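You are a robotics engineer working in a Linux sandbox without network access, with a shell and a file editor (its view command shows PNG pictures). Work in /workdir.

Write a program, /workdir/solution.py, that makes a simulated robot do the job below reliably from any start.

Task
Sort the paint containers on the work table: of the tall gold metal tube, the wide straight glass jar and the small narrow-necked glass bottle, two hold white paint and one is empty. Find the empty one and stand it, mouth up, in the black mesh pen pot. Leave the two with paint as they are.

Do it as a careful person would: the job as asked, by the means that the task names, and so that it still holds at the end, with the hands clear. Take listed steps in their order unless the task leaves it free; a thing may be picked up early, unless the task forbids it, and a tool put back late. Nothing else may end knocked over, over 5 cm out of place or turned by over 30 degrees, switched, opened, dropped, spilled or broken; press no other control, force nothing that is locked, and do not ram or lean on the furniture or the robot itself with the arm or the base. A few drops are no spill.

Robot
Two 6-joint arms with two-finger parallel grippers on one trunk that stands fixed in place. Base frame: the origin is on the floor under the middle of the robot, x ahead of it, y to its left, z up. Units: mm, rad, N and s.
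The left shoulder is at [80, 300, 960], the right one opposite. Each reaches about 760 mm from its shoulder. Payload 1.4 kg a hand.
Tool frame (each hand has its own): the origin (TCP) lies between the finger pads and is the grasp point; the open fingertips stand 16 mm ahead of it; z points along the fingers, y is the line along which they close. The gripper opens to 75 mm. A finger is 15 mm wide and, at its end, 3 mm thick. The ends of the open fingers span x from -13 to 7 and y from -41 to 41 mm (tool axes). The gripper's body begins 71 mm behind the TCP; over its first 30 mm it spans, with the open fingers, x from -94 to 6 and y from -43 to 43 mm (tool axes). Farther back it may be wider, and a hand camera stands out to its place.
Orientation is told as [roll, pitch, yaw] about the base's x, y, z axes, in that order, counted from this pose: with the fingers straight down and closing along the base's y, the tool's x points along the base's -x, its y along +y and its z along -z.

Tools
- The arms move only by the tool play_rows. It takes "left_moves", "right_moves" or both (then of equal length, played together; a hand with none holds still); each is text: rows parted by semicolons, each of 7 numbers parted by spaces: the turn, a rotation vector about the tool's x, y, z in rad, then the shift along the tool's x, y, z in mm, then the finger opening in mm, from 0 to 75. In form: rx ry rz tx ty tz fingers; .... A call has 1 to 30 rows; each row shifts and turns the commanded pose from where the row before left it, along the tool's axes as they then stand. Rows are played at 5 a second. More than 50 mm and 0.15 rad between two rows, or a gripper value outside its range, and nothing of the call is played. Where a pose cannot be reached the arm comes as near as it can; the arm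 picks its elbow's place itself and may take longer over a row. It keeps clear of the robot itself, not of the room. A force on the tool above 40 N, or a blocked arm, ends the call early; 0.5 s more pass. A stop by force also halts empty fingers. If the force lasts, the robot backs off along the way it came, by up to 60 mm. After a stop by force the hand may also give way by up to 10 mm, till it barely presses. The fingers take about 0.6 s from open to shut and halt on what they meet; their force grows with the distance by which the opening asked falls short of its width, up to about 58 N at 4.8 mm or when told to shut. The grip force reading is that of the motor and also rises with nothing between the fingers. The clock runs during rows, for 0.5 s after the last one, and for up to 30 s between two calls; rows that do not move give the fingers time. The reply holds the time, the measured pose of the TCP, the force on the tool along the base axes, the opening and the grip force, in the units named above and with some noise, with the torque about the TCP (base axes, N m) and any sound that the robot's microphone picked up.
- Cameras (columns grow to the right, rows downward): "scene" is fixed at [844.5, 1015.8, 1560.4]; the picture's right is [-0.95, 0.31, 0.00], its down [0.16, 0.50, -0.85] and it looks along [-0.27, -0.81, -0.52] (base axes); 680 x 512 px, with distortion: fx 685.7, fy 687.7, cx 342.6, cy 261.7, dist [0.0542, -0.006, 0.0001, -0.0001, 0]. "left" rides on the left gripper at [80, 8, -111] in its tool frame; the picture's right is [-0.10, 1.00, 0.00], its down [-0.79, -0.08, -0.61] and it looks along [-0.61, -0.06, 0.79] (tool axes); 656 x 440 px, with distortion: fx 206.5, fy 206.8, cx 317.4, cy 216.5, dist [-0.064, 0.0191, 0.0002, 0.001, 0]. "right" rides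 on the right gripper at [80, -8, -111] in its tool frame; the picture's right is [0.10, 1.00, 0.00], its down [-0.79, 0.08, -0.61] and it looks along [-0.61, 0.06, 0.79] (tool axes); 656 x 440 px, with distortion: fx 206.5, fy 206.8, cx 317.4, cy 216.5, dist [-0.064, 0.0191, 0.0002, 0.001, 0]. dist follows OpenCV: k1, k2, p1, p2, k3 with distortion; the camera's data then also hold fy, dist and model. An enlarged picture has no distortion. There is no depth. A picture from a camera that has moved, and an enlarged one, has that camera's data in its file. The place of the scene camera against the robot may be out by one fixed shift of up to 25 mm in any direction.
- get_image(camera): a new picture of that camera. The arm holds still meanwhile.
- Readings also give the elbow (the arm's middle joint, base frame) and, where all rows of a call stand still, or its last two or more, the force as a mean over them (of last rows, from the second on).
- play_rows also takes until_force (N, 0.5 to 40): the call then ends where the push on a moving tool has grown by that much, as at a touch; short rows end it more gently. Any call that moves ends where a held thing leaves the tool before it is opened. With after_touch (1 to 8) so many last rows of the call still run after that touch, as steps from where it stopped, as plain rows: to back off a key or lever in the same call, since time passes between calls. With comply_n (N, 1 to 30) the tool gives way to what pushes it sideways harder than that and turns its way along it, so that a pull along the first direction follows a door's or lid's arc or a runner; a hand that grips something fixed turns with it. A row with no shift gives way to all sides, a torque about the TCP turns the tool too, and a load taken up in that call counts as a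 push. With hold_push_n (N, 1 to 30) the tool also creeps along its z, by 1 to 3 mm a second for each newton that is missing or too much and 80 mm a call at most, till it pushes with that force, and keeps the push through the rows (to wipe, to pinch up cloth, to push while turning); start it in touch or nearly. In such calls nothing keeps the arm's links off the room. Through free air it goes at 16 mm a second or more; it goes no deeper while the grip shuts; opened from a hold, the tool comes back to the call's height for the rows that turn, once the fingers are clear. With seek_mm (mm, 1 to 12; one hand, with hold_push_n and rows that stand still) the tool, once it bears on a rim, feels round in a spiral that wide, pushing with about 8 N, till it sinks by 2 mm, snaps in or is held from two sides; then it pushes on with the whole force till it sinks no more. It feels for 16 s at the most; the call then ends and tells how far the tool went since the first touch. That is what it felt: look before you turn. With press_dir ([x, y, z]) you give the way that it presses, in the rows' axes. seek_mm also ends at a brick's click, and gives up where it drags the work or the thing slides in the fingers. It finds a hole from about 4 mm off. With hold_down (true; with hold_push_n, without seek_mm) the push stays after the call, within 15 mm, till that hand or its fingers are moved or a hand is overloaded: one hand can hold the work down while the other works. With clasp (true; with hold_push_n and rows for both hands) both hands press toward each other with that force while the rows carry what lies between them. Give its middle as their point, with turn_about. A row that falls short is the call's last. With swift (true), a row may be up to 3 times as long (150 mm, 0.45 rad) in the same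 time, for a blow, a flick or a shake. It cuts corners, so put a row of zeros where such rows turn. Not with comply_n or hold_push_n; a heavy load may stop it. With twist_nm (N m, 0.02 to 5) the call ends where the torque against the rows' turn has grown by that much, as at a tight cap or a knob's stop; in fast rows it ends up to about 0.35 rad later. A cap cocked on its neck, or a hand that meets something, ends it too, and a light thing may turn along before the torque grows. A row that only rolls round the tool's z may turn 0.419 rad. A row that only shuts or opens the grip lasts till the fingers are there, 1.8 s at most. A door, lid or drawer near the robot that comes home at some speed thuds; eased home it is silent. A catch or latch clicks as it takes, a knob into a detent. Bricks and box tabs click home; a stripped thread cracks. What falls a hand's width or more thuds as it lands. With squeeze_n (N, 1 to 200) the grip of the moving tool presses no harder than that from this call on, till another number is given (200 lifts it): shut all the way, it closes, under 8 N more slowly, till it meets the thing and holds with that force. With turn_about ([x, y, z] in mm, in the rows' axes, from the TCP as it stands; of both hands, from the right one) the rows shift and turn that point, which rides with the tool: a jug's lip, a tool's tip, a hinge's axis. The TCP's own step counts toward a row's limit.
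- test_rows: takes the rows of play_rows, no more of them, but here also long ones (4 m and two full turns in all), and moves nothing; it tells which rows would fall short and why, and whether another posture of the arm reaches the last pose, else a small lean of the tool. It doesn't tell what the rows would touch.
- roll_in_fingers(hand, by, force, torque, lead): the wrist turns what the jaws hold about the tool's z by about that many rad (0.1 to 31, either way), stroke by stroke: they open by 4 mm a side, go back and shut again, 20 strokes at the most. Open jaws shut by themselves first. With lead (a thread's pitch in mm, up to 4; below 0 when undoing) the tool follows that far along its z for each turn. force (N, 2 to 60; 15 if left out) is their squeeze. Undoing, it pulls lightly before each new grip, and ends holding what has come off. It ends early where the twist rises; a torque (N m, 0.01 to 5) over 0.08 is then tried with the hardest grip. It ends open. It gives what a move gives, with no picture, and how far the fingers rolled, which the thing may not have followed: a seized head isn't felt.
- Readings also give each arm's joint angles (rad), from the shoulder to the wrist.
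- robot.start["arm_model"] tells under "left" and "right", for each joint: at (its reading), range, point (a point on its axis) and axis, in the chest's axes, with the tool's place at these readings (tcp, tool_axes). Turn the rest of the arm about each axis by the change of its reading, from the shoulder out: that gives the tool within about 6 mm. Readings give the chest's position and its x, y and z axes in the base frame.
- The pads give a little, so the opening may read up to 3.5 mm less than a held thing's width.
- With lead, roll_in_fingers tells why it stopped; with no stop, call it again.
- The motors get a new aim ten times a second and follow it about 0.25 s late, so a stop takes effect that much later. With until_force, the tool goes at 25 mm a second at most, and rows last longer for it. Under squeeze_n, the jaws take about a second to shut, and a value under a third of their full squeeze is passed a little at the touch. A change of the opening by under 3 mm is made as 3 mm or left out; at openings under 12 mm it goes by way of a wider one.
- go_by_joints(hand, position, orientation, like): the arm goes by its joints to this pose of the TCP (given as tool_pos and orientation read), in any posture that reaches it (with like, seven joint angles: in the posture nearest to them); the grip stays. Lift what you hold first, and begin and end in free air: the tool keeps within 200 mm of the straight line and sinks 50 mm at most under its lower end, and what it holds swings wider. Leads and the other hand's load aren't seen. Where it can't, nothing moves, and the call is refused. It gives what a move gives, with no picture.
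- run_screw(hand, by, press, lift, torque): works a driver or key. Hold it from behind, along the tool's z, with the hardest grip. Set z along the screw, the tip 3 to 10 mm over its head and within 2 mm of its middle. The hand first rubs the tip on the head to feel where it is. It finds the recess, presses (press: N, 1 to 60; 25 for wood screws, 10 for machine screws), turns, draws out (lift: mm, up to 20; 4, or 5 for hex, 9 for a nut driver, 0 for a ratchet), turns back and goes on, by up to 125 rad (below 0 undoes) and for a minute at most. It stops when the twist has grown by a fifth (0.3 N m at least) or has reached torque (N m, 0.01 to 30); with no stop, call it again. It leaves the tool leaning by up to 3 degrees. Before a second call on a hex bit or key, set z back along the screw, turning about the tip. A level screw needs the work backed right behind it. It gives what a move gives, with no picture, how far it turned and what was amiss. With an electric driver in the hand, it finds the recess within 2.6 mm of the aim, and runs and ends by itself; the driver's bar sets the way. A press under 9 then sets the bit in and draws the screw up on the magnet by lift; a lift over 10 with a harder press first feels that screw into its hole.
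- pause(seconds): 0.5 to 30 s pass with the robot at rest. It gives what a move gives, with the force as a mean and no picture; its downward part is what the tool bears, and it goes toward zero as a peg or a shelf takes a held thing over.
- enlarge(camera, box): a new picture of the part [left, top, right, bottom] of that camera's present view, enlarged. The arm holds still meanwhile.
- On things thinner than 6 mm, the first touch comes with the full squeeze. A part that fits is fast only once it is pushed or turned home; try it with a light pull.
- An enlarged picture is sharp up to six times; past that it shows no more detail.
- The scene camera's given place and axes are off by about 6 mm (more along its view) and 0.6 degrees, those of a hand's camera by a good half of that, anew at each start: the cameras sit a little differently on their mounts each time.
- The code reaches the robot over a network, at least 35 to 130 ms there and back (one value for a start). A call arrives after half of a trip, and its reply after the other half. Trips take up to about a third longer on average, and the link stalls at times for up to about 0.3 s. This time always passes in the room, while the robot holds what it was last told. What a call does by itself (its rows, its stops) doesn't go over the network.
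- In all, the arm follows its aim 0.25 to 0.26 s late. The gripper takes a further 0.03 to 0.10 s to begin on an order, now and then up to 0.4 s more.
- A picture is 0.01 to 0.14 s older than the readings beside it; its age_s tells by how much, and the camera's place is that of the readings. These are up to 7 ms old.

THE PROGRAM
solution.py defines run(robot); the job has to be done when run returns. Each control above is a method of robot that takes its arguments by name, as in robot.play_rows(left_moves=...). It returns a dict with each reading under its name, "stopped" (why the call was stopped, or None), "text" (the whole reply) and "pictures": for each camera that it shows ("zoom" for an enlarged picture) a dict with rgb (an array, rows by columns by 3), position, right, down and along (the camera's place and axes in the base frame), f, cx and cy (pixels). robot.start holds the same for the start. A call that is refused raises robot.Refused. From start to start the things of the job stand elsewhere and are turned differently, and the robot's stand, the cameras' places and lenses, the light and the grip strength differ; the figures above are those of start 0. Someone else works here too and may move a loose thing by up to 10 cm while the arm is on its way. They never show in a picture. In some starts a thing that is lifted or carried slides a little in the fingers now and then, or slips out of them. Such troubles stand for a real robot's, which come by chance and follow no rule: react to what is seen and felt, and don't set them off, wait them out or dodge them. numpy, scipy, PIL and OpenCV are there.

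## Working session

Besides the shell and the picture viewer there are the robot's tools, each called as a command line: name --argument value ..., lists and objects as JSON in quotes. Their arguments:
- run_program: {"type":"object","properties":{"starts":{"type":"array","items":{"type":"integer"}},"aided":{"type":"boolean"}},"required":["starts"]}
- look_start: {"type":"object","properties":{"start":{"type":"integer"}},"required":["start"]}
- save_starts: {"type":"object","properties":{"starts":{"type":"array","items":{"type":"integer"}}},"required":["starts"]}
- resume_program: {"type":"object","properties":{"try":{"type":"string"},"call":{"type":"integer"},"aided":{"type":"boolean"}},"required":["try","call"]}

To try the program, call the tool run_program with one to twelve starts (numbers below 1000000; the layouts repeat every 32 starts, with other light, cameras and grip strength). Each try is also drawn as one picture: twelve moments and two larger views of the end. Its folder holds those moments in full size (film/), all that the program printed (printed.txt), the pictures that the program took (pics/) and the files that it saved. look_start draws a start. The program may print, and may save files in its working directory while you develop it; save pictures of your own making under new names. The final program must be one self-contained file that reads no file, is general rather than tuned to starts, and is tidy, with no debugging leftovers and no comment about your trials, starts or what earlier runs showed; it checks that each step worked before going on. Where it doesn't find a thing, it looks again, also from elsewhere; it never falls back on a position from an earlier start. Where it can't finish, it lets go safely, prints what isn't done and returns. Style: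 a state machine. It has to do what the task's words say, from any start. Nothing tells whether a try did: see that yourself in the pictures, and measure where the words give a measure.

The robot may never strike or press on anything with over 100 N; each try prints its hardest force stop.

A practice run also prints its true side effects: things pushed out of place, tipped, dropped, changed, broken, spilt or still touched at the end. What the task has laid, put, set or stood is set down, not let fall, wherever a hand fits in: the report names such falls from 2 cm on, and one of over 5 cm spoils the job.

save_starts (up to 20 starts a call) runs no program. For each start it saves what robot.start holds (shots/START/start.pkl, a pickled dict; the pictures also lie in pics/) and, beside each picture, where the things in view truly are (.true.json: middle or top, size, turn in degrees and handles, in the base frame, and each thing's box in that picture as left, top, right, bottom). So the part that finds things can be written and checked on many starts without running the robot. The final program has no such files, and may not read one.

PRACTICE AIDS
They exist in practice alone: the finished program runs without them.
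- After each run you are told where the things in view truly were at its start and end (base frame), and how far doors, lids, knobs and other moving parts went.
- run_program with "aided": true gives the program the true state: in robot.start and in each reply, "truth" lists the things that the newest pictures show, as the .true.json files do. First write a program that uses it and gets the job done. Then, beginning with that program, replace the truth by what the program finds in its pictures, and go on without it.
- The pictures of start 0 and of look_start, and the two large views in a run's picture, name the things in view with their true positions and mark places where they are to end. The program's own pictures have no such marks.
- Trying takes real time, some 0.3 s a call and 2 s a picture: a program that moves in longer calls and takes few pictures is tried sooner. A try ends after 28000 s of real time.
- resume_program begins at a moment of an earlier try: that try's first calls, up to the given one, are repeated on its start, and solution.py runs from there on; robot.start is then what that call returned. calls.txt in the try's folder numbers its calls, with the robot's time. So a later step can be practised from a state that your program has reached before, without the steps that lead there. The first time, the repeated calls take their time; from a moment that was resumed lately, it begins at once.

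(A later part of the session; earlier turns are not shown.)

run_program --starts '[112,113,114,115,116,117,118,119,120,121,122,123]'

```text
start 112: the program ran to its end; ended at 60 s after 67 calls; force stops 0; side effects: none; picture: runs/019_start112/film.png
truly, at the start (base frame, mm): metal tube vase middle [572.0, 68.0, 865.0], turned 78.0 degrees; pen pot middle [706.0, 41.0, 809.0], turned -101.0 degrees; bud vase middle [505.0, -94.0, 835.0], turned 172.0 degrees; small cylinder vase middle [523.0, 323.0, 837.0], turned 147.0 degrees; stapler arm middle [650.0, -251.0, 801.0], turned to -0.0 degrees (shut 0.0, open 9.0); stapler middle [650.0, -250.0, 776.0], turned -96.0 degrees; message card middle [720.0, 220.0, 760.0], its own corners [[779.0, 264.0, 760.0], [653.0, 251.0, 760.0], [661.0, 176.0, 760.0], [787.0, 189.0, 760.0]], 100% lying open; tape dispenser middle [740.0, -250.0, 796.0], turned -80.0 degrees
truly, at the end (base frame, mm): metal tube vase middle [712.0, 41.0, 869.0], turned 88.0 degrees; pen pot middle [706.0, 41.0, 809.0], turned -101.0 degrees; bud vase middle [505.0, -94.0, 835.0], turned 172.0 degrees; small cylinder vase middle [523.0, 323.0, 837.0], turned 147.0 degrees; stapler arm middle [650.0, -251.0, 801.0], turned to -0.0 degrees (shut 0.0, open 9.0); stapler middle [650.0, -250.0, 776.0], turned -96.0 degrees; tape dispenser middle [740.0, -250.0, 796.0], turned -80.0 degrees
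truly, parts that move: stapler arm turns from 0 (shut) to 9 (open) degrees: -0 at the start, -0 to -0 on the way, -0 at the end; small spray bottle trigger turns from 0 (shut) to 20 (open) degrees: -0 at the start, -0 to -0 on the way, -0 at the end
Done: the empty tube stands mouth up in the pen pot.

start 113: the program ran to its end; ended at 71 s after 78 calls; force stops 0; side effects: none; picture: runs/019_start113/film.png
truly, at the start (base frame, mm): metal tube vase middle [491.0, 131.0, 865.0], turned 135.0 degrees; pen pot middle [630.0, -63.0, 809.0], turned -61.0 degrees; bud vase middle [486.0, 26.0, 835.0], turned -34.0 degrees; small cylinder vase middle [506.0, 294.0, 837.0], turned 119.0 degrees; stapler arm middle [650.0, -251.0, 801.0], turned to -0.0 degrees (shut 0.0, open 9.0); stapler middle [650.0, -250.0, 776.0], turned -96.0 degrees; message card middle [720.0, 220.0, 760.0], its own corners [[779.0, 264.0, 760.0], [653.0, 251.0, 760.0], [661.0, 176.0, 760.0], [787.0, 189.0, 760.0]], 100% lying open; tape dispenser middle [740.0, -250.0, 796.0], turned -80.0 degrees
truly, at the end (base frame, mm): metal tube vase middle [639.0, -60.0, 869.0], turned 105.0 degrees; pen pot middle [630.0, -63.0, 809.0], turned -61.0 degrees; bud vase middle [486.0, 26.0, 835.0], turned -34.0 degrees; small cylinder vase middle [506.0, 294.0, 837.0], turned 119.0 degrees; stapler arm middle [650.0, -251.0, 801.0], turned to -0.0 degrees (shut 0.0, open 9.0); stapler middle [650.0, -250.0, 776.0], turned -96.0 degrees
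truly, parts that move: stapler arm turns from 0 (shut) to 9 (open) degrees: -0 at the start, -0 to -0 on the way, -0 at the end; small spray bottle trigger turns from 0 (shut) to 20 (open) degrees: -0 at the start, -0 to -0 on the way, -0 at the end
Done: the empty tube stands mouth up in the pen pot.

start 114: the program ran to its end; ended at 98 s after 99 calls; force stops 0; side effects: none; picture: runs/019_start114/film.png
truly, at the start (base frame, mm): metal tube vase middle [609.0, 173.0, 865.0], turned 9.0 degrees; pen pot middle [624.0, -79.0, 809.0], turned -69.0 degrees; bud vase middle [484.0, -113.0, 835.0], turned 116.0 degrees; small cylinder vase middle [506.0, 158.0, 837.0], turned 43.0 degrees; stapler arm middle [650.0, -251.0, 801.0], turned to -0.0 degrees (shut 0.0, open 9.0); stapler middle [650.0, -250.0, 776.0], turned -96.0 degrees; message card middle [720.0, 220.0, 760.0], its own corners [[779.0, 264.0, 760.0], [653.0, 251.0, 760.0], [661.0, 176.0, 760.0], [787.0, 189.0, 760.0]], 100% lying open; tape dispenser middle [740.0, -250.0, 796.0], turned -80.0 degrees
truly, at the end (base frame, mm): metal tube vase middle [632.0, -87.0, 869.0], turned 20.0 degrees; pen pot middle [624.0, -79.0, 809.0], turned -69.0 degrees; bud vase middle [484.0, -113.0, 835.0], turned 116.0 degrees; small cylinder vase middle [506.0, 158.0, 837.0], turned 43.0 degrees; stapler arm middle [650.0, -251.0, 801.0], turned to -0.0 degrees (shut 0.0, open 9.0); stapler middle [650.0, -250.0, 776.0], turned -96.0 degrees; tape dispenser middle [740.0, -250.0, 796.0], turned -80.0 degrees; small spray bottle middle [880.0, -270.0, 872.0], turned -180.0 degrees; ball of twine middle [860.0, -120.0, 795.0], turned -90.0 degrees; small spray bottle trigger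 middle [911.0, -270.0, 940.0], turned to -0.0 degrees (shut 0.0, open 20.0)
truly, parts that move: stapler arm turns from 0 (shut) to 9 (open) degrees: -0 at the start, -0 to -0 on the way, -0 at the end; small spray bottle trigger turns from 0 (shut) to 20 (open) degrees: -0 at the start, -0 to -0 on the way, -0 at the end
Done: the empty tube stands mouth up in the pen pot.

start 115: the program ran to its end; ended at 69 s after 78 calls; force stops 0; side effects: none; picture: runs/019_start115/film.png
truly, at the start (base frame, mm): metal tube vase middle [735.0, 160.0, 865.0], turned 132.0 degrees; pen pot middle [714.0, -35.0, 809.0], turned -16.0 degrees; bud vase middle [521.0, -179.0, 835.0], turned -53.0 degrees; small cylinder vase middle [511.0, 312.0, 837.0], turned 171.0 degrees; stapler arm middle [650.0, -201.0, 801.0], turned to -0.0 degrees (shut 0.0, open 9.0); stapler middle [650.0, -200.0, 776.0], turned -96.0 degrees; message card middle [720.0, 270.0, 760.0], its own corners [[779.0, 314.0, 760.0], [653.0, 301.0, 760.0], [661.0, 226.0, 760.0], [787.0, 239.0, 760.0]], 100% lying open; tape dispenser middle [740.0, -200.0, 796.0], turned -80.0 degrees
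truly, at the end (base frame, mm): metal tube vase middle [723.0, -39.0, 869.0], turned 108.0 degrees; pen pot middle [714.0, -35.0, 809.0], turned -16.0 degrees; bud vase middle [521.0, -179.0, 835.0], turned -53.0 degrees; small cylinder vase middle [511.0, 312.0, 837.0], turned 171.0 degrees; stapler arm middle [650.0, -201.0, 801.0], turned to -0.0 degrees (shut 0.0, open 9.0); stapler middle [650.0, -200.0, 776.0], turned -96.0 degrees; tape dispenser middle [740.0, -200.0, 796.0], turned -80.0 degrees; small spray bottle middle [880.0, -220.0, 872.0], turned -180.0 degrees; small spray bottle trigger middle [911.0, -220.0, 940.0], turned to -0.0 degrees (shut 0.0, open 20.0); ball of twine middle [860.0, -70.0, 795.0], turned -90.0 degrees
truly, parts that move: stapler arm turns from 0 (shut) to 9 (open) degrees: -0 at the start, -0 to -0 on the way, -0 at the end; small spray bottle trigger turns from 0 (shut) to 20 (open) degrees: -0 at the start, -0 to -0 on the way, -0 at the end
Done: the empty tube stands mouth up in the pen pot.

start 116: the program ran to its end; ended at 67 s after 74 calls; force stops 0; side effects: none; picture: runs/019_start116/film.png
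truly, at the start (base frame, mm): metal tube vase middle [699.0, 159.0, 865.0], turned -64.0 degrees; pen pot middle [705.0, -16.0, 809.0], turned -121.0 degrees; bud vase middle [539.0, 10.0, 835.0], turned -38.0 degrees; small cylinder vase middle [573.0, 255.0, 837.0], turned 64.0 degrees; stapler arm middle [700.0, -201.0, 801.0], turned to -0.0 degrees (shut 0.0, open 9.0); stapler middle [700.0, -200.0, 776.0], turned -96.0 degrees; message card middle [770.0, 270.0, 760.0], its own corners [[829.0, 314.0, 760.0], [703.0, 301.0, 760.0], [711.0, 226.0, 760.0], [837.0, 239.0, 760.0]], 100% lying open; tape dispenser middle [790.0, -200.0, 796.0], turned -80.0 degrees
truly, at the end (base frame, mm): metal tube vase middle [713.0, -19.0, 869.0], turned -114.0 degrees; pen pot middle [705.0, -16.0, 809.0], turned -121.0 degrees; bud vase middle [539.0, 10.0, 835.0], turned -38.0 degrees; small cylinder vase middle [573.0, 255.0, 837.0], turned 64.0 degrees; stapler arm middle [700.0, -201.0, 801.0], turned to -0.0 degrees (shut 0.0, open 9.0); stapler middle [700.0, -200.0, 776.0], turned -96.0 degrees; tape dispenser middle [790.0, -200.0, 796.0], turned -80.0 degrees; ball of twine middle [910.0, -70.0, 795.0], turned -90.0 degrees; small spray bottle middle [930.0, -220.0, 872.0], turned -180.0 degrees
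truly, parts that move: stapler arm turns from 0 (shut) to 9 (open) degrees: -0 at the start, -0 to -0 on the way, -0 at the end; small spray bottle trigger turns from 0 (shut) to 20 (open) degrees: -0 at the start, -0 to -0 on the way, -0 at the end
Done: the empty tube stands mouth up in the pen pot.

start 117: the program ran to its end; ended at 63 s after 71 calls; force stops 0; side effects: none; picture: runs/019_start117/film.png
truly, at the start (base frame, mm): metal tube vase middle [520.0, 123.0, 865.0], turned -51.0 degrees; pen pot middle [746.0, 42.0, 809.0], turned -102.0 degrees; bud vase middle [574.0, -111.0, 835.0], turned -47.0 degrees; small cylinder vase middle [629.0, 349.0, 837.0], turned -120.0 degrees; stapler arm middle [650.0, -251.0, 801.0], turned to -0.0 degrees (shut 0.0, open 9.0); stapler middle [650.0, -250.0, 776.0], turned -96.0 degrees; message card middle [720.0, 220.0, 760.0], its own corners [[779.0, 264.0, 760.0], [653.0, 251.0, 760.0], [661.0, 176.0, 760.0], [787.0, 189.0, 760.0]], 100% lying open; tape dispenser middle [740.0, -250.0, 796.0], turned -80.0 degrees
truly, at the end (base frame, mm): metal tube vase middle [753.0, 37.0, 869.0], turned -21.0 degrees; pen pot middle [746.0, 42.0, 809.0], turned -101.0 degrees; bud vase middle [574.0, -111.0, 835.0], turned -47.0 degrees; small cylinder vase middle [629.0, 349.0, 837.0], turned -120.0 degrees; stapler arm middle [650.0, -251.0, 801.0], turned to -0.0 degrees (shut 0.0, open 9.0); stapler middle [650.0, -250.0, 776.0], turned -96.0 degrees; tape dispenser middle [740.0, -250.0, 796.0], turned -80.0 degrees; ball of twine middle [860.0, -120.0, 795.0], turned -90.0 degrees; small spray bottle middle [880.0, -270.0, 872.0], turned -180.0 degrees; message card middle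 [720.0, 220.0, 760.0], its own corners [[779.0, 264.0, 760.0], [653.0, 251.0, 760.0], [661.0, 176.0, 760.0], [787.0, 189.0, 760.0]], 100% lying open
truly, parts that move: stapler arm turns from 0 (shut) to 9 (open) degrees: -0 at the start, -0 to -0 on the way, -0 at the end; small spray bottle trigger turns from 0 (shut) to 20 (open) degrees: -0 at the start, -0 to -0 on the way, -0 at the end
Done: the empty tube stands mouth up in the pen pot.

start 118: the program ran to its end; ended at 67 s after 73 calls; force stops 0; side effects: none; picture: runs/019_start118/film.png
truly, at the start (base frame, mm): metal tube vase middle [664.0, 125.0, 865.0], turned -81.0 degrees; pen pot middle [599.0, 26.0, 809.0], turned -96.0 degrees; bud vase middle [527.0, -101.0, 835.0], turned 153.0 degrees; small cylinder vase middle [458.0, 345.0, 837.0], turned -44.0 degrees; stapler arm middle [600.0, -251.0, 801.0], turned to -0.0 degrees (shut 0.0, open 9.0); stapler middle [600.0, -250.0, 776.0], turned -96.0 degrees; tape dispenser middle [690.0, -250.0, 796.0], turned -80.0 degrees; message card middle [670.0, 220.0, 760.0], its own corners [[729.0, 264.0, 760.0], [603.0, 251.0, 760.0], [611.0, 176.0, 760.0], [737.0, 189.0, 760.0]], 100% lying open; small spray bottle middle [830.0, -270.0, 872.0], turned -180.0 degrees
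truly, at the end (base frame, mm): metal tube vase middle [602.0, 23.0, 869.0], turned -92.0 degrees; pen pot middle [599.0, 26.0, 809.0], turned -96.0 degrees; bud vase middle [527.0, -101.0, 835.0], turned 153.0 degrees; small cylinder vase middle [458.0, 345.0, 837.0], turned -44.0 degrees; stapler arm middle [600.0, -251.0, 801.0], turned to -0.0 degrees (shut 0.0, open 9.0); stapler middle [600.0, -250.0, 776.0], turned -96.0 degrees; tape dispenser middle [690.0, -250.0, 796.0], turned -80.0 degrees; message card middle [670.0, 220.0, 760.0], its own corners [[729.0, 264.0, 760.0], [603.0, 251.0, 760.0], [611.0, 176.0, 760.0], [737.0, 189.0, 760.0]], 100% lying open
truly, parts that move: stapler arm turns from 0 (shut) to 9 (open) degrees: -0 at the start, -0 to -0 on the way, -0 at the end; small spray bottle trigger turns from 0 (shut) to 20 (open) degrees: -0 at the start, -0 to -0 on the way, -0 at the end
Done: the empty tube stands mouth up in the pen pot.

start 119: the program ran to its end; ended at 63 s after 68 calls; force stops 0; side effects: none; picture: runs/019_start119/film.png
truly, at the start (base frame, mm): metal tube vase middle [563.0, 170.0, 865.0], turned 170.0 degrees; pen pot middle [760.0, 27.0, 809.0], turned -125.0 degrees; bud vase middle [573.0, 47.0, 835.0], turned 19.0 degrees; small cylinder vase middle [602.0, 378.0, 837.0], turned 160.0 degrees; stapler arm middle [700.0, -201.0, 801.0], turned to -0.0 degrees (shut 0.0, open 9.0); stapler middle [700.0, -200.0, 776.0], turned -96.0 degrees; message card middle [770.0, 270.0, 760.0], its own corners [[829.0, 314.0, 760.0], [703.0, 301.0, 760.0], [711.0, 226.0, 760.0], [837.0, 239.0, 760.0]], 100% lying open; tape dispenser middle [790.0, -200.0, 796.0], turned -80.0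 degrees
truly, at the end (base frame, mm): metal tube vase middle [768.0, 22.0, 869.0], turned -178.0 degrees; pen pot middle [760.0, 27.0, 809.0], turned -125.0 degrees; bud vase middle [573.0, 47.0, 835.0], turned 19.0 degrees; small cylinder vase middle [602.0, 378.0, 837.0], turned 160.0 degrees; stapler arm middle [700.0, -201.0, 801.0], turned to -0.0 degrees (shut 0.0, open 9.0); stapler middle [700.0, -200.0, 776.0], turned -96.0 degrees; tape dispenser middle [790.0, -200.0, 796.0], turned -80.0 degrees; small spray bottle middle [930.0, -220.0, 872.0], turned -180.0 degrees; ball of twine middle [910.0, -70.0, 795.0], turned -90.0 degrees; small spray bottle trigger middle [961.0, -220.0, 940.0], turned to -0.0 degrees (shut 0.0, open 20.0)
truly, parts that move: stapler arm turns from 0 (shut) to 9 (open) degrees: -0 at the start, -0 to -0 on the way, -0 at the end; small spray bottle trigger turns from 0 (shut) to 20 (open) degrees: -0 at the start, -0 to -0 on the way, -0 at the end
Done: the empty tube stands mouth up in the pen pot.

start 120: the program ran to its end; ended at 64 s after 73 calls; force stops 0; side effects: none; picture: runs/019_start120/film.png
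truly, at the start (base frame, mm): metal tube vase middle [517.0, 137.0, 865.0], turned 92.0 degrees; pen pot middle [699.0, 11.0, 809.0], turned -142.0 degrees; bud vase middle [517.0, -67.0, 835.0], turned -135.0 degrees; small cylinder vase middle [521.0, 236.0, 837.0], turned -9.0 degrees; stapler arm middle [650.0, -201.0, 801.0], turned to -0.0 degrees (shut 0.0, open 9.0); stapler middle [650.0, -200.0, 776.0], turned -96.0 degrees; message card middle [720.0, 270.0, 760.0], its own corners [[779.0, 314.0, 760.0], [653.0, 301.0, 760.0], [661.0, 226.0, 760.0], [787.0, 239.0, 760.0]], 100% lying open; tape dispenser middle [740.0, -200.0, 796.0], turned -80.0 degrees
truly, at the end (base frame, mm): metal tube vase middle [708.0, 9.0, 869.0], turned 129.0 degrees; pen pot middle [699.0, 11.0, 809.0], turned -142.0 degrees; bud vase middle [517.0, -67.0, 835.0], turned -135.0 degrees; small cylinder vase middle [521.0, 236.0, 837.0], turned -9.0 degrees; stapler arm middle [650.0, -201.0, 801.0], turned to -0.0 degrees (shut 0.0, open 9.0); stapler middle [650.0, -200.0, 776.0], turned -96.0 degrees; tape dispenser middle [740.0, -200.0, 796.0], turned -80.0 degrees; small spray bottle middle [880.0, -220.0, 872.0], turned -180.0 degrees; ball of twine middle [860.0, -70.0, 795.0], turned -90.0 degrees; small spray bottle trigger middle [911.0, -220.0, 940.0], turned to -0.0 degrees (shut 0.0, open 20.0)
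truly, parts that move: stapler arm turns from 0 (shut) to 9 (open) degrees: -0 at the start, -0 to -0 on the way, -0 at the end; small spray bottle trigger turns from 0 (shut) to 20 (open) degrees: -0 at the start, -0 to -0 on the way, -0 at the end
Done: the empty tube stands mouth up in the pen pot.

start 121: the program ran to its end; ended at 62 s after 74 calls; force stops 0; side effects: none; picture: runs/019_start121/film.png
truly, at the start (base frame, mm): metal tube vase middle [591.0, 79.0, 865.0], turned -23.0 degrees; pen pot middle [651.0, -42.0, 809.0], turned 104.0 degrees; bud vase middle [485.0, -9.0, 835.0], turned 148.0 degrees; small cylinder vase middle [483.0, 293.0, 837.0], turned -21.0 degrees; stapler arm middle [600.0, -201.0, 801.0], turned to -0.0 degrees (shut 0.0, open 9.0); stapler middle [600.0, -200.0, 776.0], turned -96.0 degrees; message card middle [670.0, 270.0, 760.0], its own corners [[729.0, 314.0, 760.0], [603.0, 301.0, 760.0], [611.0, 226.0, 760.0], [737.0, 239.0, 760.0]], 100% lying open; tape dispenser middle [690.0, -200.0, 796.0], turned -80.0 degrees; small spray bottle middle [830.0, -220.0, 872.0], turned -180.0 degrees
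truly, at the end (base frame, mm): metal tube vase middle [659.0, -43.0, 869.0], turned -49.0 degrees; pen pot middle [651.0, -42.0, 809.0], turned 104.0 degrees; bud vase middle [485.0, -9.0, 835.0], turned 148.0 degrees; small cylinder vase middle [483.0, 293.0, 837.0], turned -21.0 degrees; stapler arm middle [600.0, -201.0, 801.0], turned to -0.0 degrees (shut 0.0, open 9.0); stapler middle [600.0, -200.0, 776.0], turned -96.0 degrees; tape dispenser middle [690.0, -200.0, 796.0], turned -80.0 degrees; ball of twine middle [810.0, -70.0, 795.0], turned -90.0 degrees; small spray bottle middle [830.0, -220.0, 872.0], turned -180.0 degrees; message card middle [670.0, 270.0, 760.0], its own corners [[729.0, 314.0, 760.0], [603.0, 301.0, 760.0], [611.0, 226.0, 760.0], [737.0, 239.0, 760.0]], 100% lying open; small spray bottle trigger middle [861.0, -220.0, 940.0], turned to -0.0 degrees (shut 0.0, open 20.0)
truly, parts that move: stapler arm turns from 0 (shut) to 9 (open) degrees: -0 at the start, -0 to -0 on the way, -0 at the end; small spray bottle trigger turns from 0 (shut) to 20 (open) degrees: -0 at the start, -0 to -0 on the way, -0 at the end
Done: the empty tube stands mouth up in the pen pot.

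start 122: the program ran to its end; ended at 71 s after 84 calls; force stops 0; side effects: none; picture: runs/019_start122/film.png
truly, at the start (base frame, mm): metal tube vase middle [714.0, -23.0, 865.0], turned 110.0 degrees; pen pot middle [641.0, -143.0, 809.0], turned -161.0 degrees; bud vase middle [539.0, -284.0, 835.0], turned 63.0 degrees; small cylinder vase middle [593.0, 123.0, 837.0], turned 6.0 degrees; stapler arm middle [650.0, -301.0, 801.0], turned to -0.0 degrees (shut 0.0, open 9.0); stapler middle [650.0, -300.0, 776.0], turned -96.0 degrees; tape dispenser middle [740.0, -300.0, 796.0], turned -80.0 degrees; message card middle [720.0, 170.0, 760.0], its own corners [[779.0, 214.0, 760.0], [653.0, 201.0, 760.0], [661.0, 126.0, 760.0], [787.0, 139.0, 760.0]], 100% lying open
truly, at the end (base frame, mm): metal tube vase middle [650.0, -145.0, 869.0], turned 64.0 degrees; pen pot middle [641.0, -143.0, 809.0], turned -161.0 degrees; bud vase middle [539.0, -284.0, 835.0], turned 63.0 degrees; small cylinder vase middle [593.0, 123.0, 837.0], turned 6.0 degrees; stapler arm middle [650.0, -301.0, 801.0], turned to -0.0 degrees (shut 0.0, open 9.0); message card middle [720.0, 170.0, 760.0], its own corners [[779.0, 214.0, 760.0], [653.0, 201.0, 760.0], [661.0, 126.0, 760.0], [787.0, 139.0, 760.0]], 100% lying open; stapler middle [650.0, -300.0, 776.0], turned -96.0 degrees
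truly, parts that move: stapler arm turns from 0 (shut) to 9 (open) degrees: -0 at the start, -0 to -0 on the way, -0 at the end; small spray bottle trigger turns from 0 (shut) to 20 (open) degrees: -0 at the start, -0 to -0 on the way, -0 at the end
Done: the empty tube stands mouth up in the pen pot.

start 123: the program ran to its end; ended at 69 s after 74 calls; force stops 0; side effects: none; picture: runs/019_start123/film.png
truly, at the start (base frame, mm): metal tube vase middle [721.0, 4.0, 865.0], turned 44.0 degrees; pen pot middle [611.0, -20.0, 809.0], turned -150.0 degrees; bud vase middle [499.0, 22.0, 835.0], turned 18.0 degrees; small cylinder vase middle [550.0, 194.0, 837.0], turned -27.0 degrees; stapler arm middle [650.0, -251.0, 801.0], turned to -0.0 degrees (shut 0.0, open 9.0); stapler middle [650.0, -250.0, 776.0], turned -96.0 degrees; message card middle [720.0, 220.0, 760.0], its own corners [[779.0, 264.0, 760.0], [653.0, 251.0, 760.0], [661.0, 176.0, 760.0], [787.0, 189.0, 760.0]], 100% lying open; tape dispenser middle [740.0, -250.0, 796.0], turned -80.0 degrees
truly, at the end (base frame, mm): metal tube vase middle [617.0, -22.0, 869.0], turned 89.0 degrees; pen pot middle [611.0, -20.0, 809.0], turned -150.0 degrees; bud vase middle [499.0, 22.0, 835.0], turned 18.0 degrees; small cylinder vase middle [550.0, 194.0, 837.0], turned -27.0 degrees; stapler arm middle [650.0, -251.0, 801.0], turned to -0.0 degrees (shut 0.0, open 9.0); stapler middle [650.0, -250.0, 776.0], turned -96.0 degrees
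truly, parts that move: stapler arm turns from 0 (shut) to 9 (open) degrees: -0 at the start, -0 to -0 on the way, -0 at the end; small spray bottle trigger turns from 0 (shut) to 20 (open) degrees: -0 at the start, -0 to -0 on the way, -0 at the end
Done: the empty tube stands mouth up in the pen pot.
```

View /workdir/runs/019_start114/film.png

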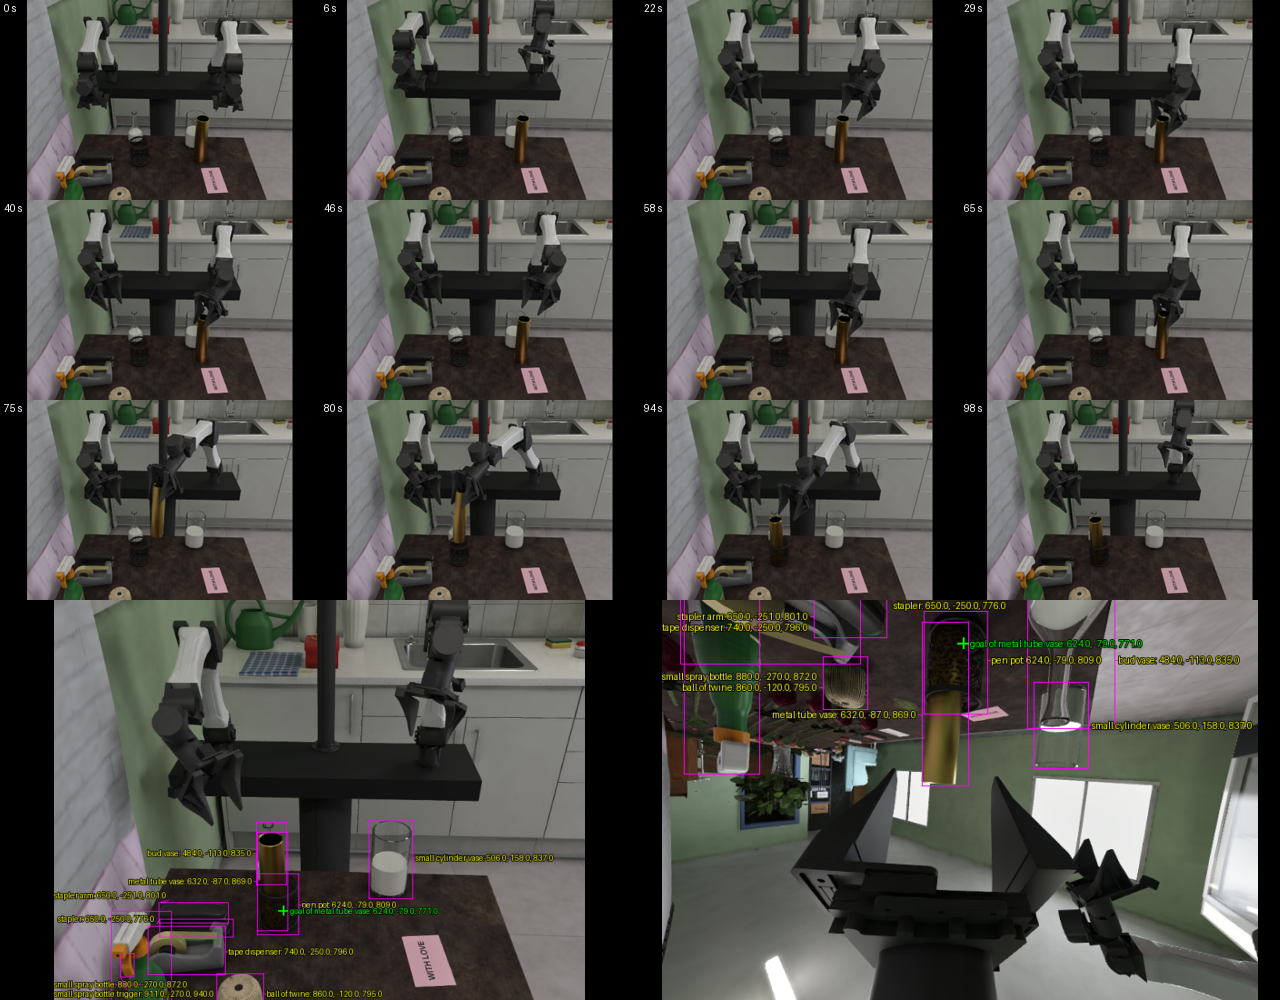

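View /workdir/runs/019_start122/film.png

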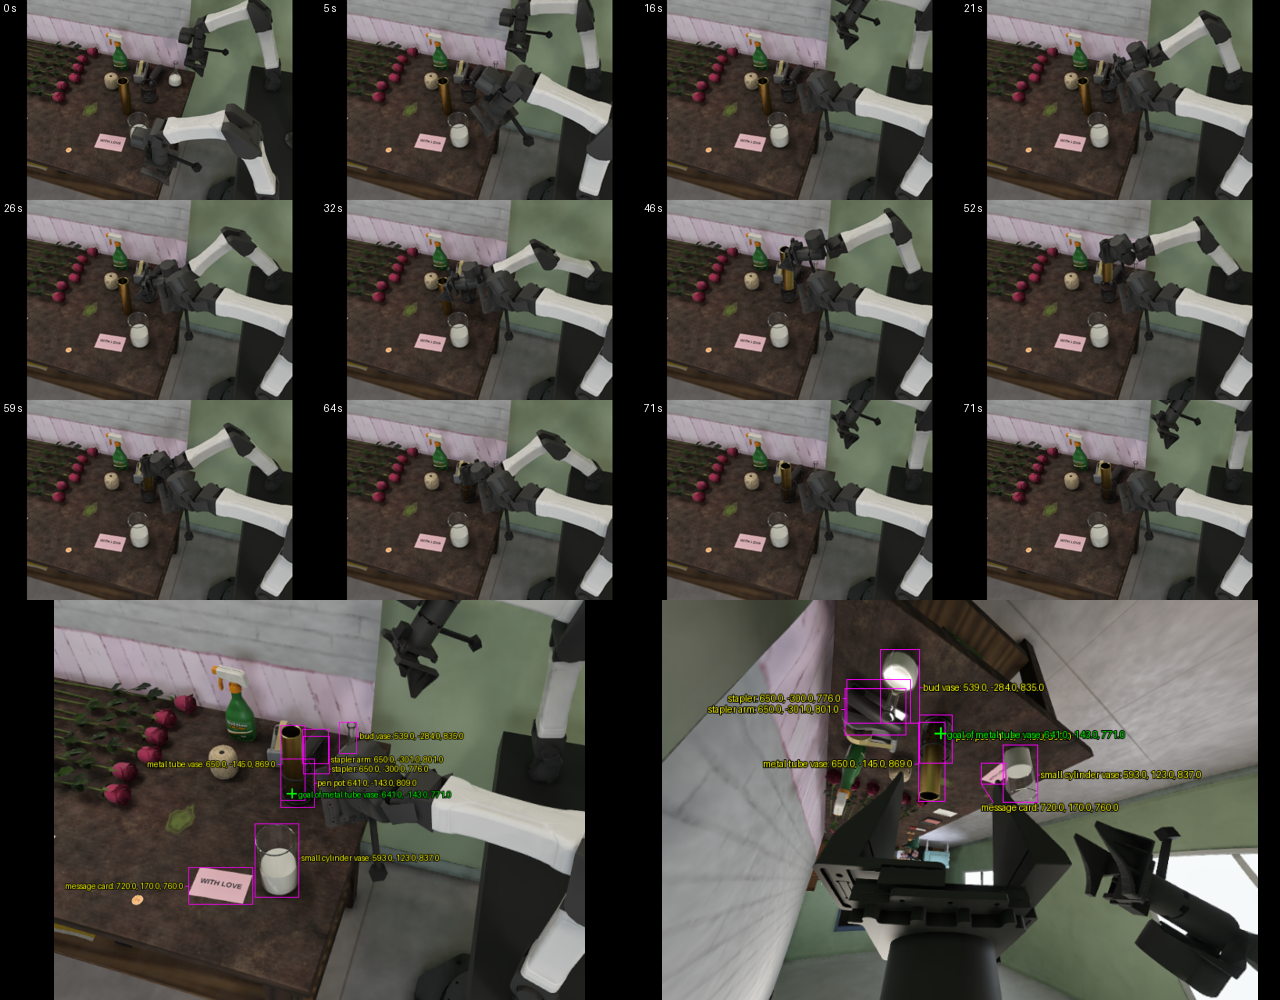

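```bash
cd /workdir && cp solution.py bak/final_v2.py && cat runs/019_start114/printed.txt; cut -c1-170 runs/019_start114/calls.txt | grep -n -v enlarge | cut -c1-150 | head -70
```

```text
Done: the empty tube stands mouth up in the pen pot.
1:1 1.6 s play_rows
2:2 3.3 s play_rows
3:3 5.6 s play_rows
4:4 8.0 s play_rows
8:8 17.1 s play_rows
9:9 19.5 s play_rows
13:13 22.1 s play_rows
17:17 24.3 s play_rows
18:18 25.4 s play_rows
19:19 26.4 s play_rows
22:22 28.8 s play_rows
23:23 29.8 s play_rows
26:26 31.5 s play_rows
27:27 33.1 s play_rows
28:28 34.5 s play_rows
29:29 36.3 s play_rows
33:33 38.2 s play_rows
34:34 39.7 s play_rows
35:35 41.0 s play_rows
36:36 41.8 s play_rows
37:37 42.7 s play_rows
38:38 43.8 s play_rows
39:39 46.1 s play_rows
43:43 48.9 s play_rows
44:44 50.4 s play_rows
48:48 52.9 s play_rows
49:49 54.0 s play_rows
52:52 56.3 s play_rows
53:53 57.4 s play_rows
54:54 58.5 s play_rows
57:57 60.1 s play_rows
58:58 61.6 s play_rows
59:59 63.1 s play_rows
60:60 64.5 s play_rows
61:61 65.6 s play_rows
65:65 69.2 s play_rows
69:69 74.1 s play_rows
73:73 77.4 s play_rows
80:80 80.4 s play_rows
84:84 83.4 s play_rows
88:88 87.1 s play_rows
92:92 89.2 s play_rows
93:93 90.3 s play_rows
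94:94 91.3 s play_rows
95:95 93.7 s play_rows
96:96 97.5 s play_rows
```

```bash
cd /workdir && ls runs/019_start114/pics | grep png | tr '\n' ' '; sed -n 20,36p runs/019_start114/calls.txt
```

```text
000_left.png 000_right.png 000_scene.png 006_zoom.png 007_zoom.png 008_zoom.png 012_zoom.png 013_zoom.png 014_zoom.png 016_zoom.png 018_zoom.png 019_zoom.png 023_zoom.png 024_zoom.png 028_zoom.png 029_zoom.png 035_zoom.png 036_zoom.png 037_zoom.png 047_zoom.png 048_zoom.png 049_zoom.png 052_zoom.png 053_zoom.png 054_zoom.png 058_zoom.png 059_zoom.png 064_zoom.png 065_zoom.png 072_zoom.png 073_zoom.png 074_zoom.png 076_zoom.png 077_zoom.png 078_zoom.png 081_zoom.png 082_zoom.png 083_zoom.png 086_zoom.png 087_zoom.png 088_zoom.png 089_zoom.png 090_zoom.png 091_zoom.png 094_zoom.png 095_zoom.png 096_zoom.png 098_zoom.png 099_zoom.png 100_zoom.png 103_zoom.png 104_zoom.png 105_zoom.png 112_zoom.png 113_zoom.png 114_zoom.png 20 26.6 s enlarge
21 26.8 s enlarge
22 28.8 s play_rows
23 29.8 s play_rows
24 30.0 s enlarge
25 30.2 s enlarge
26 31.5 s play_rows
27 33.1 s play_rows
28 34.5 s play_rows
29 36.3 s play_rows
30 36.5 s enlarge
31 36.6 s enlarge
32 36.8 s enlarge
33 38.2 s play_rows
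34 39.7 s play_rows
35 41.0 s play_rows
36 41.8 s play_rows
```

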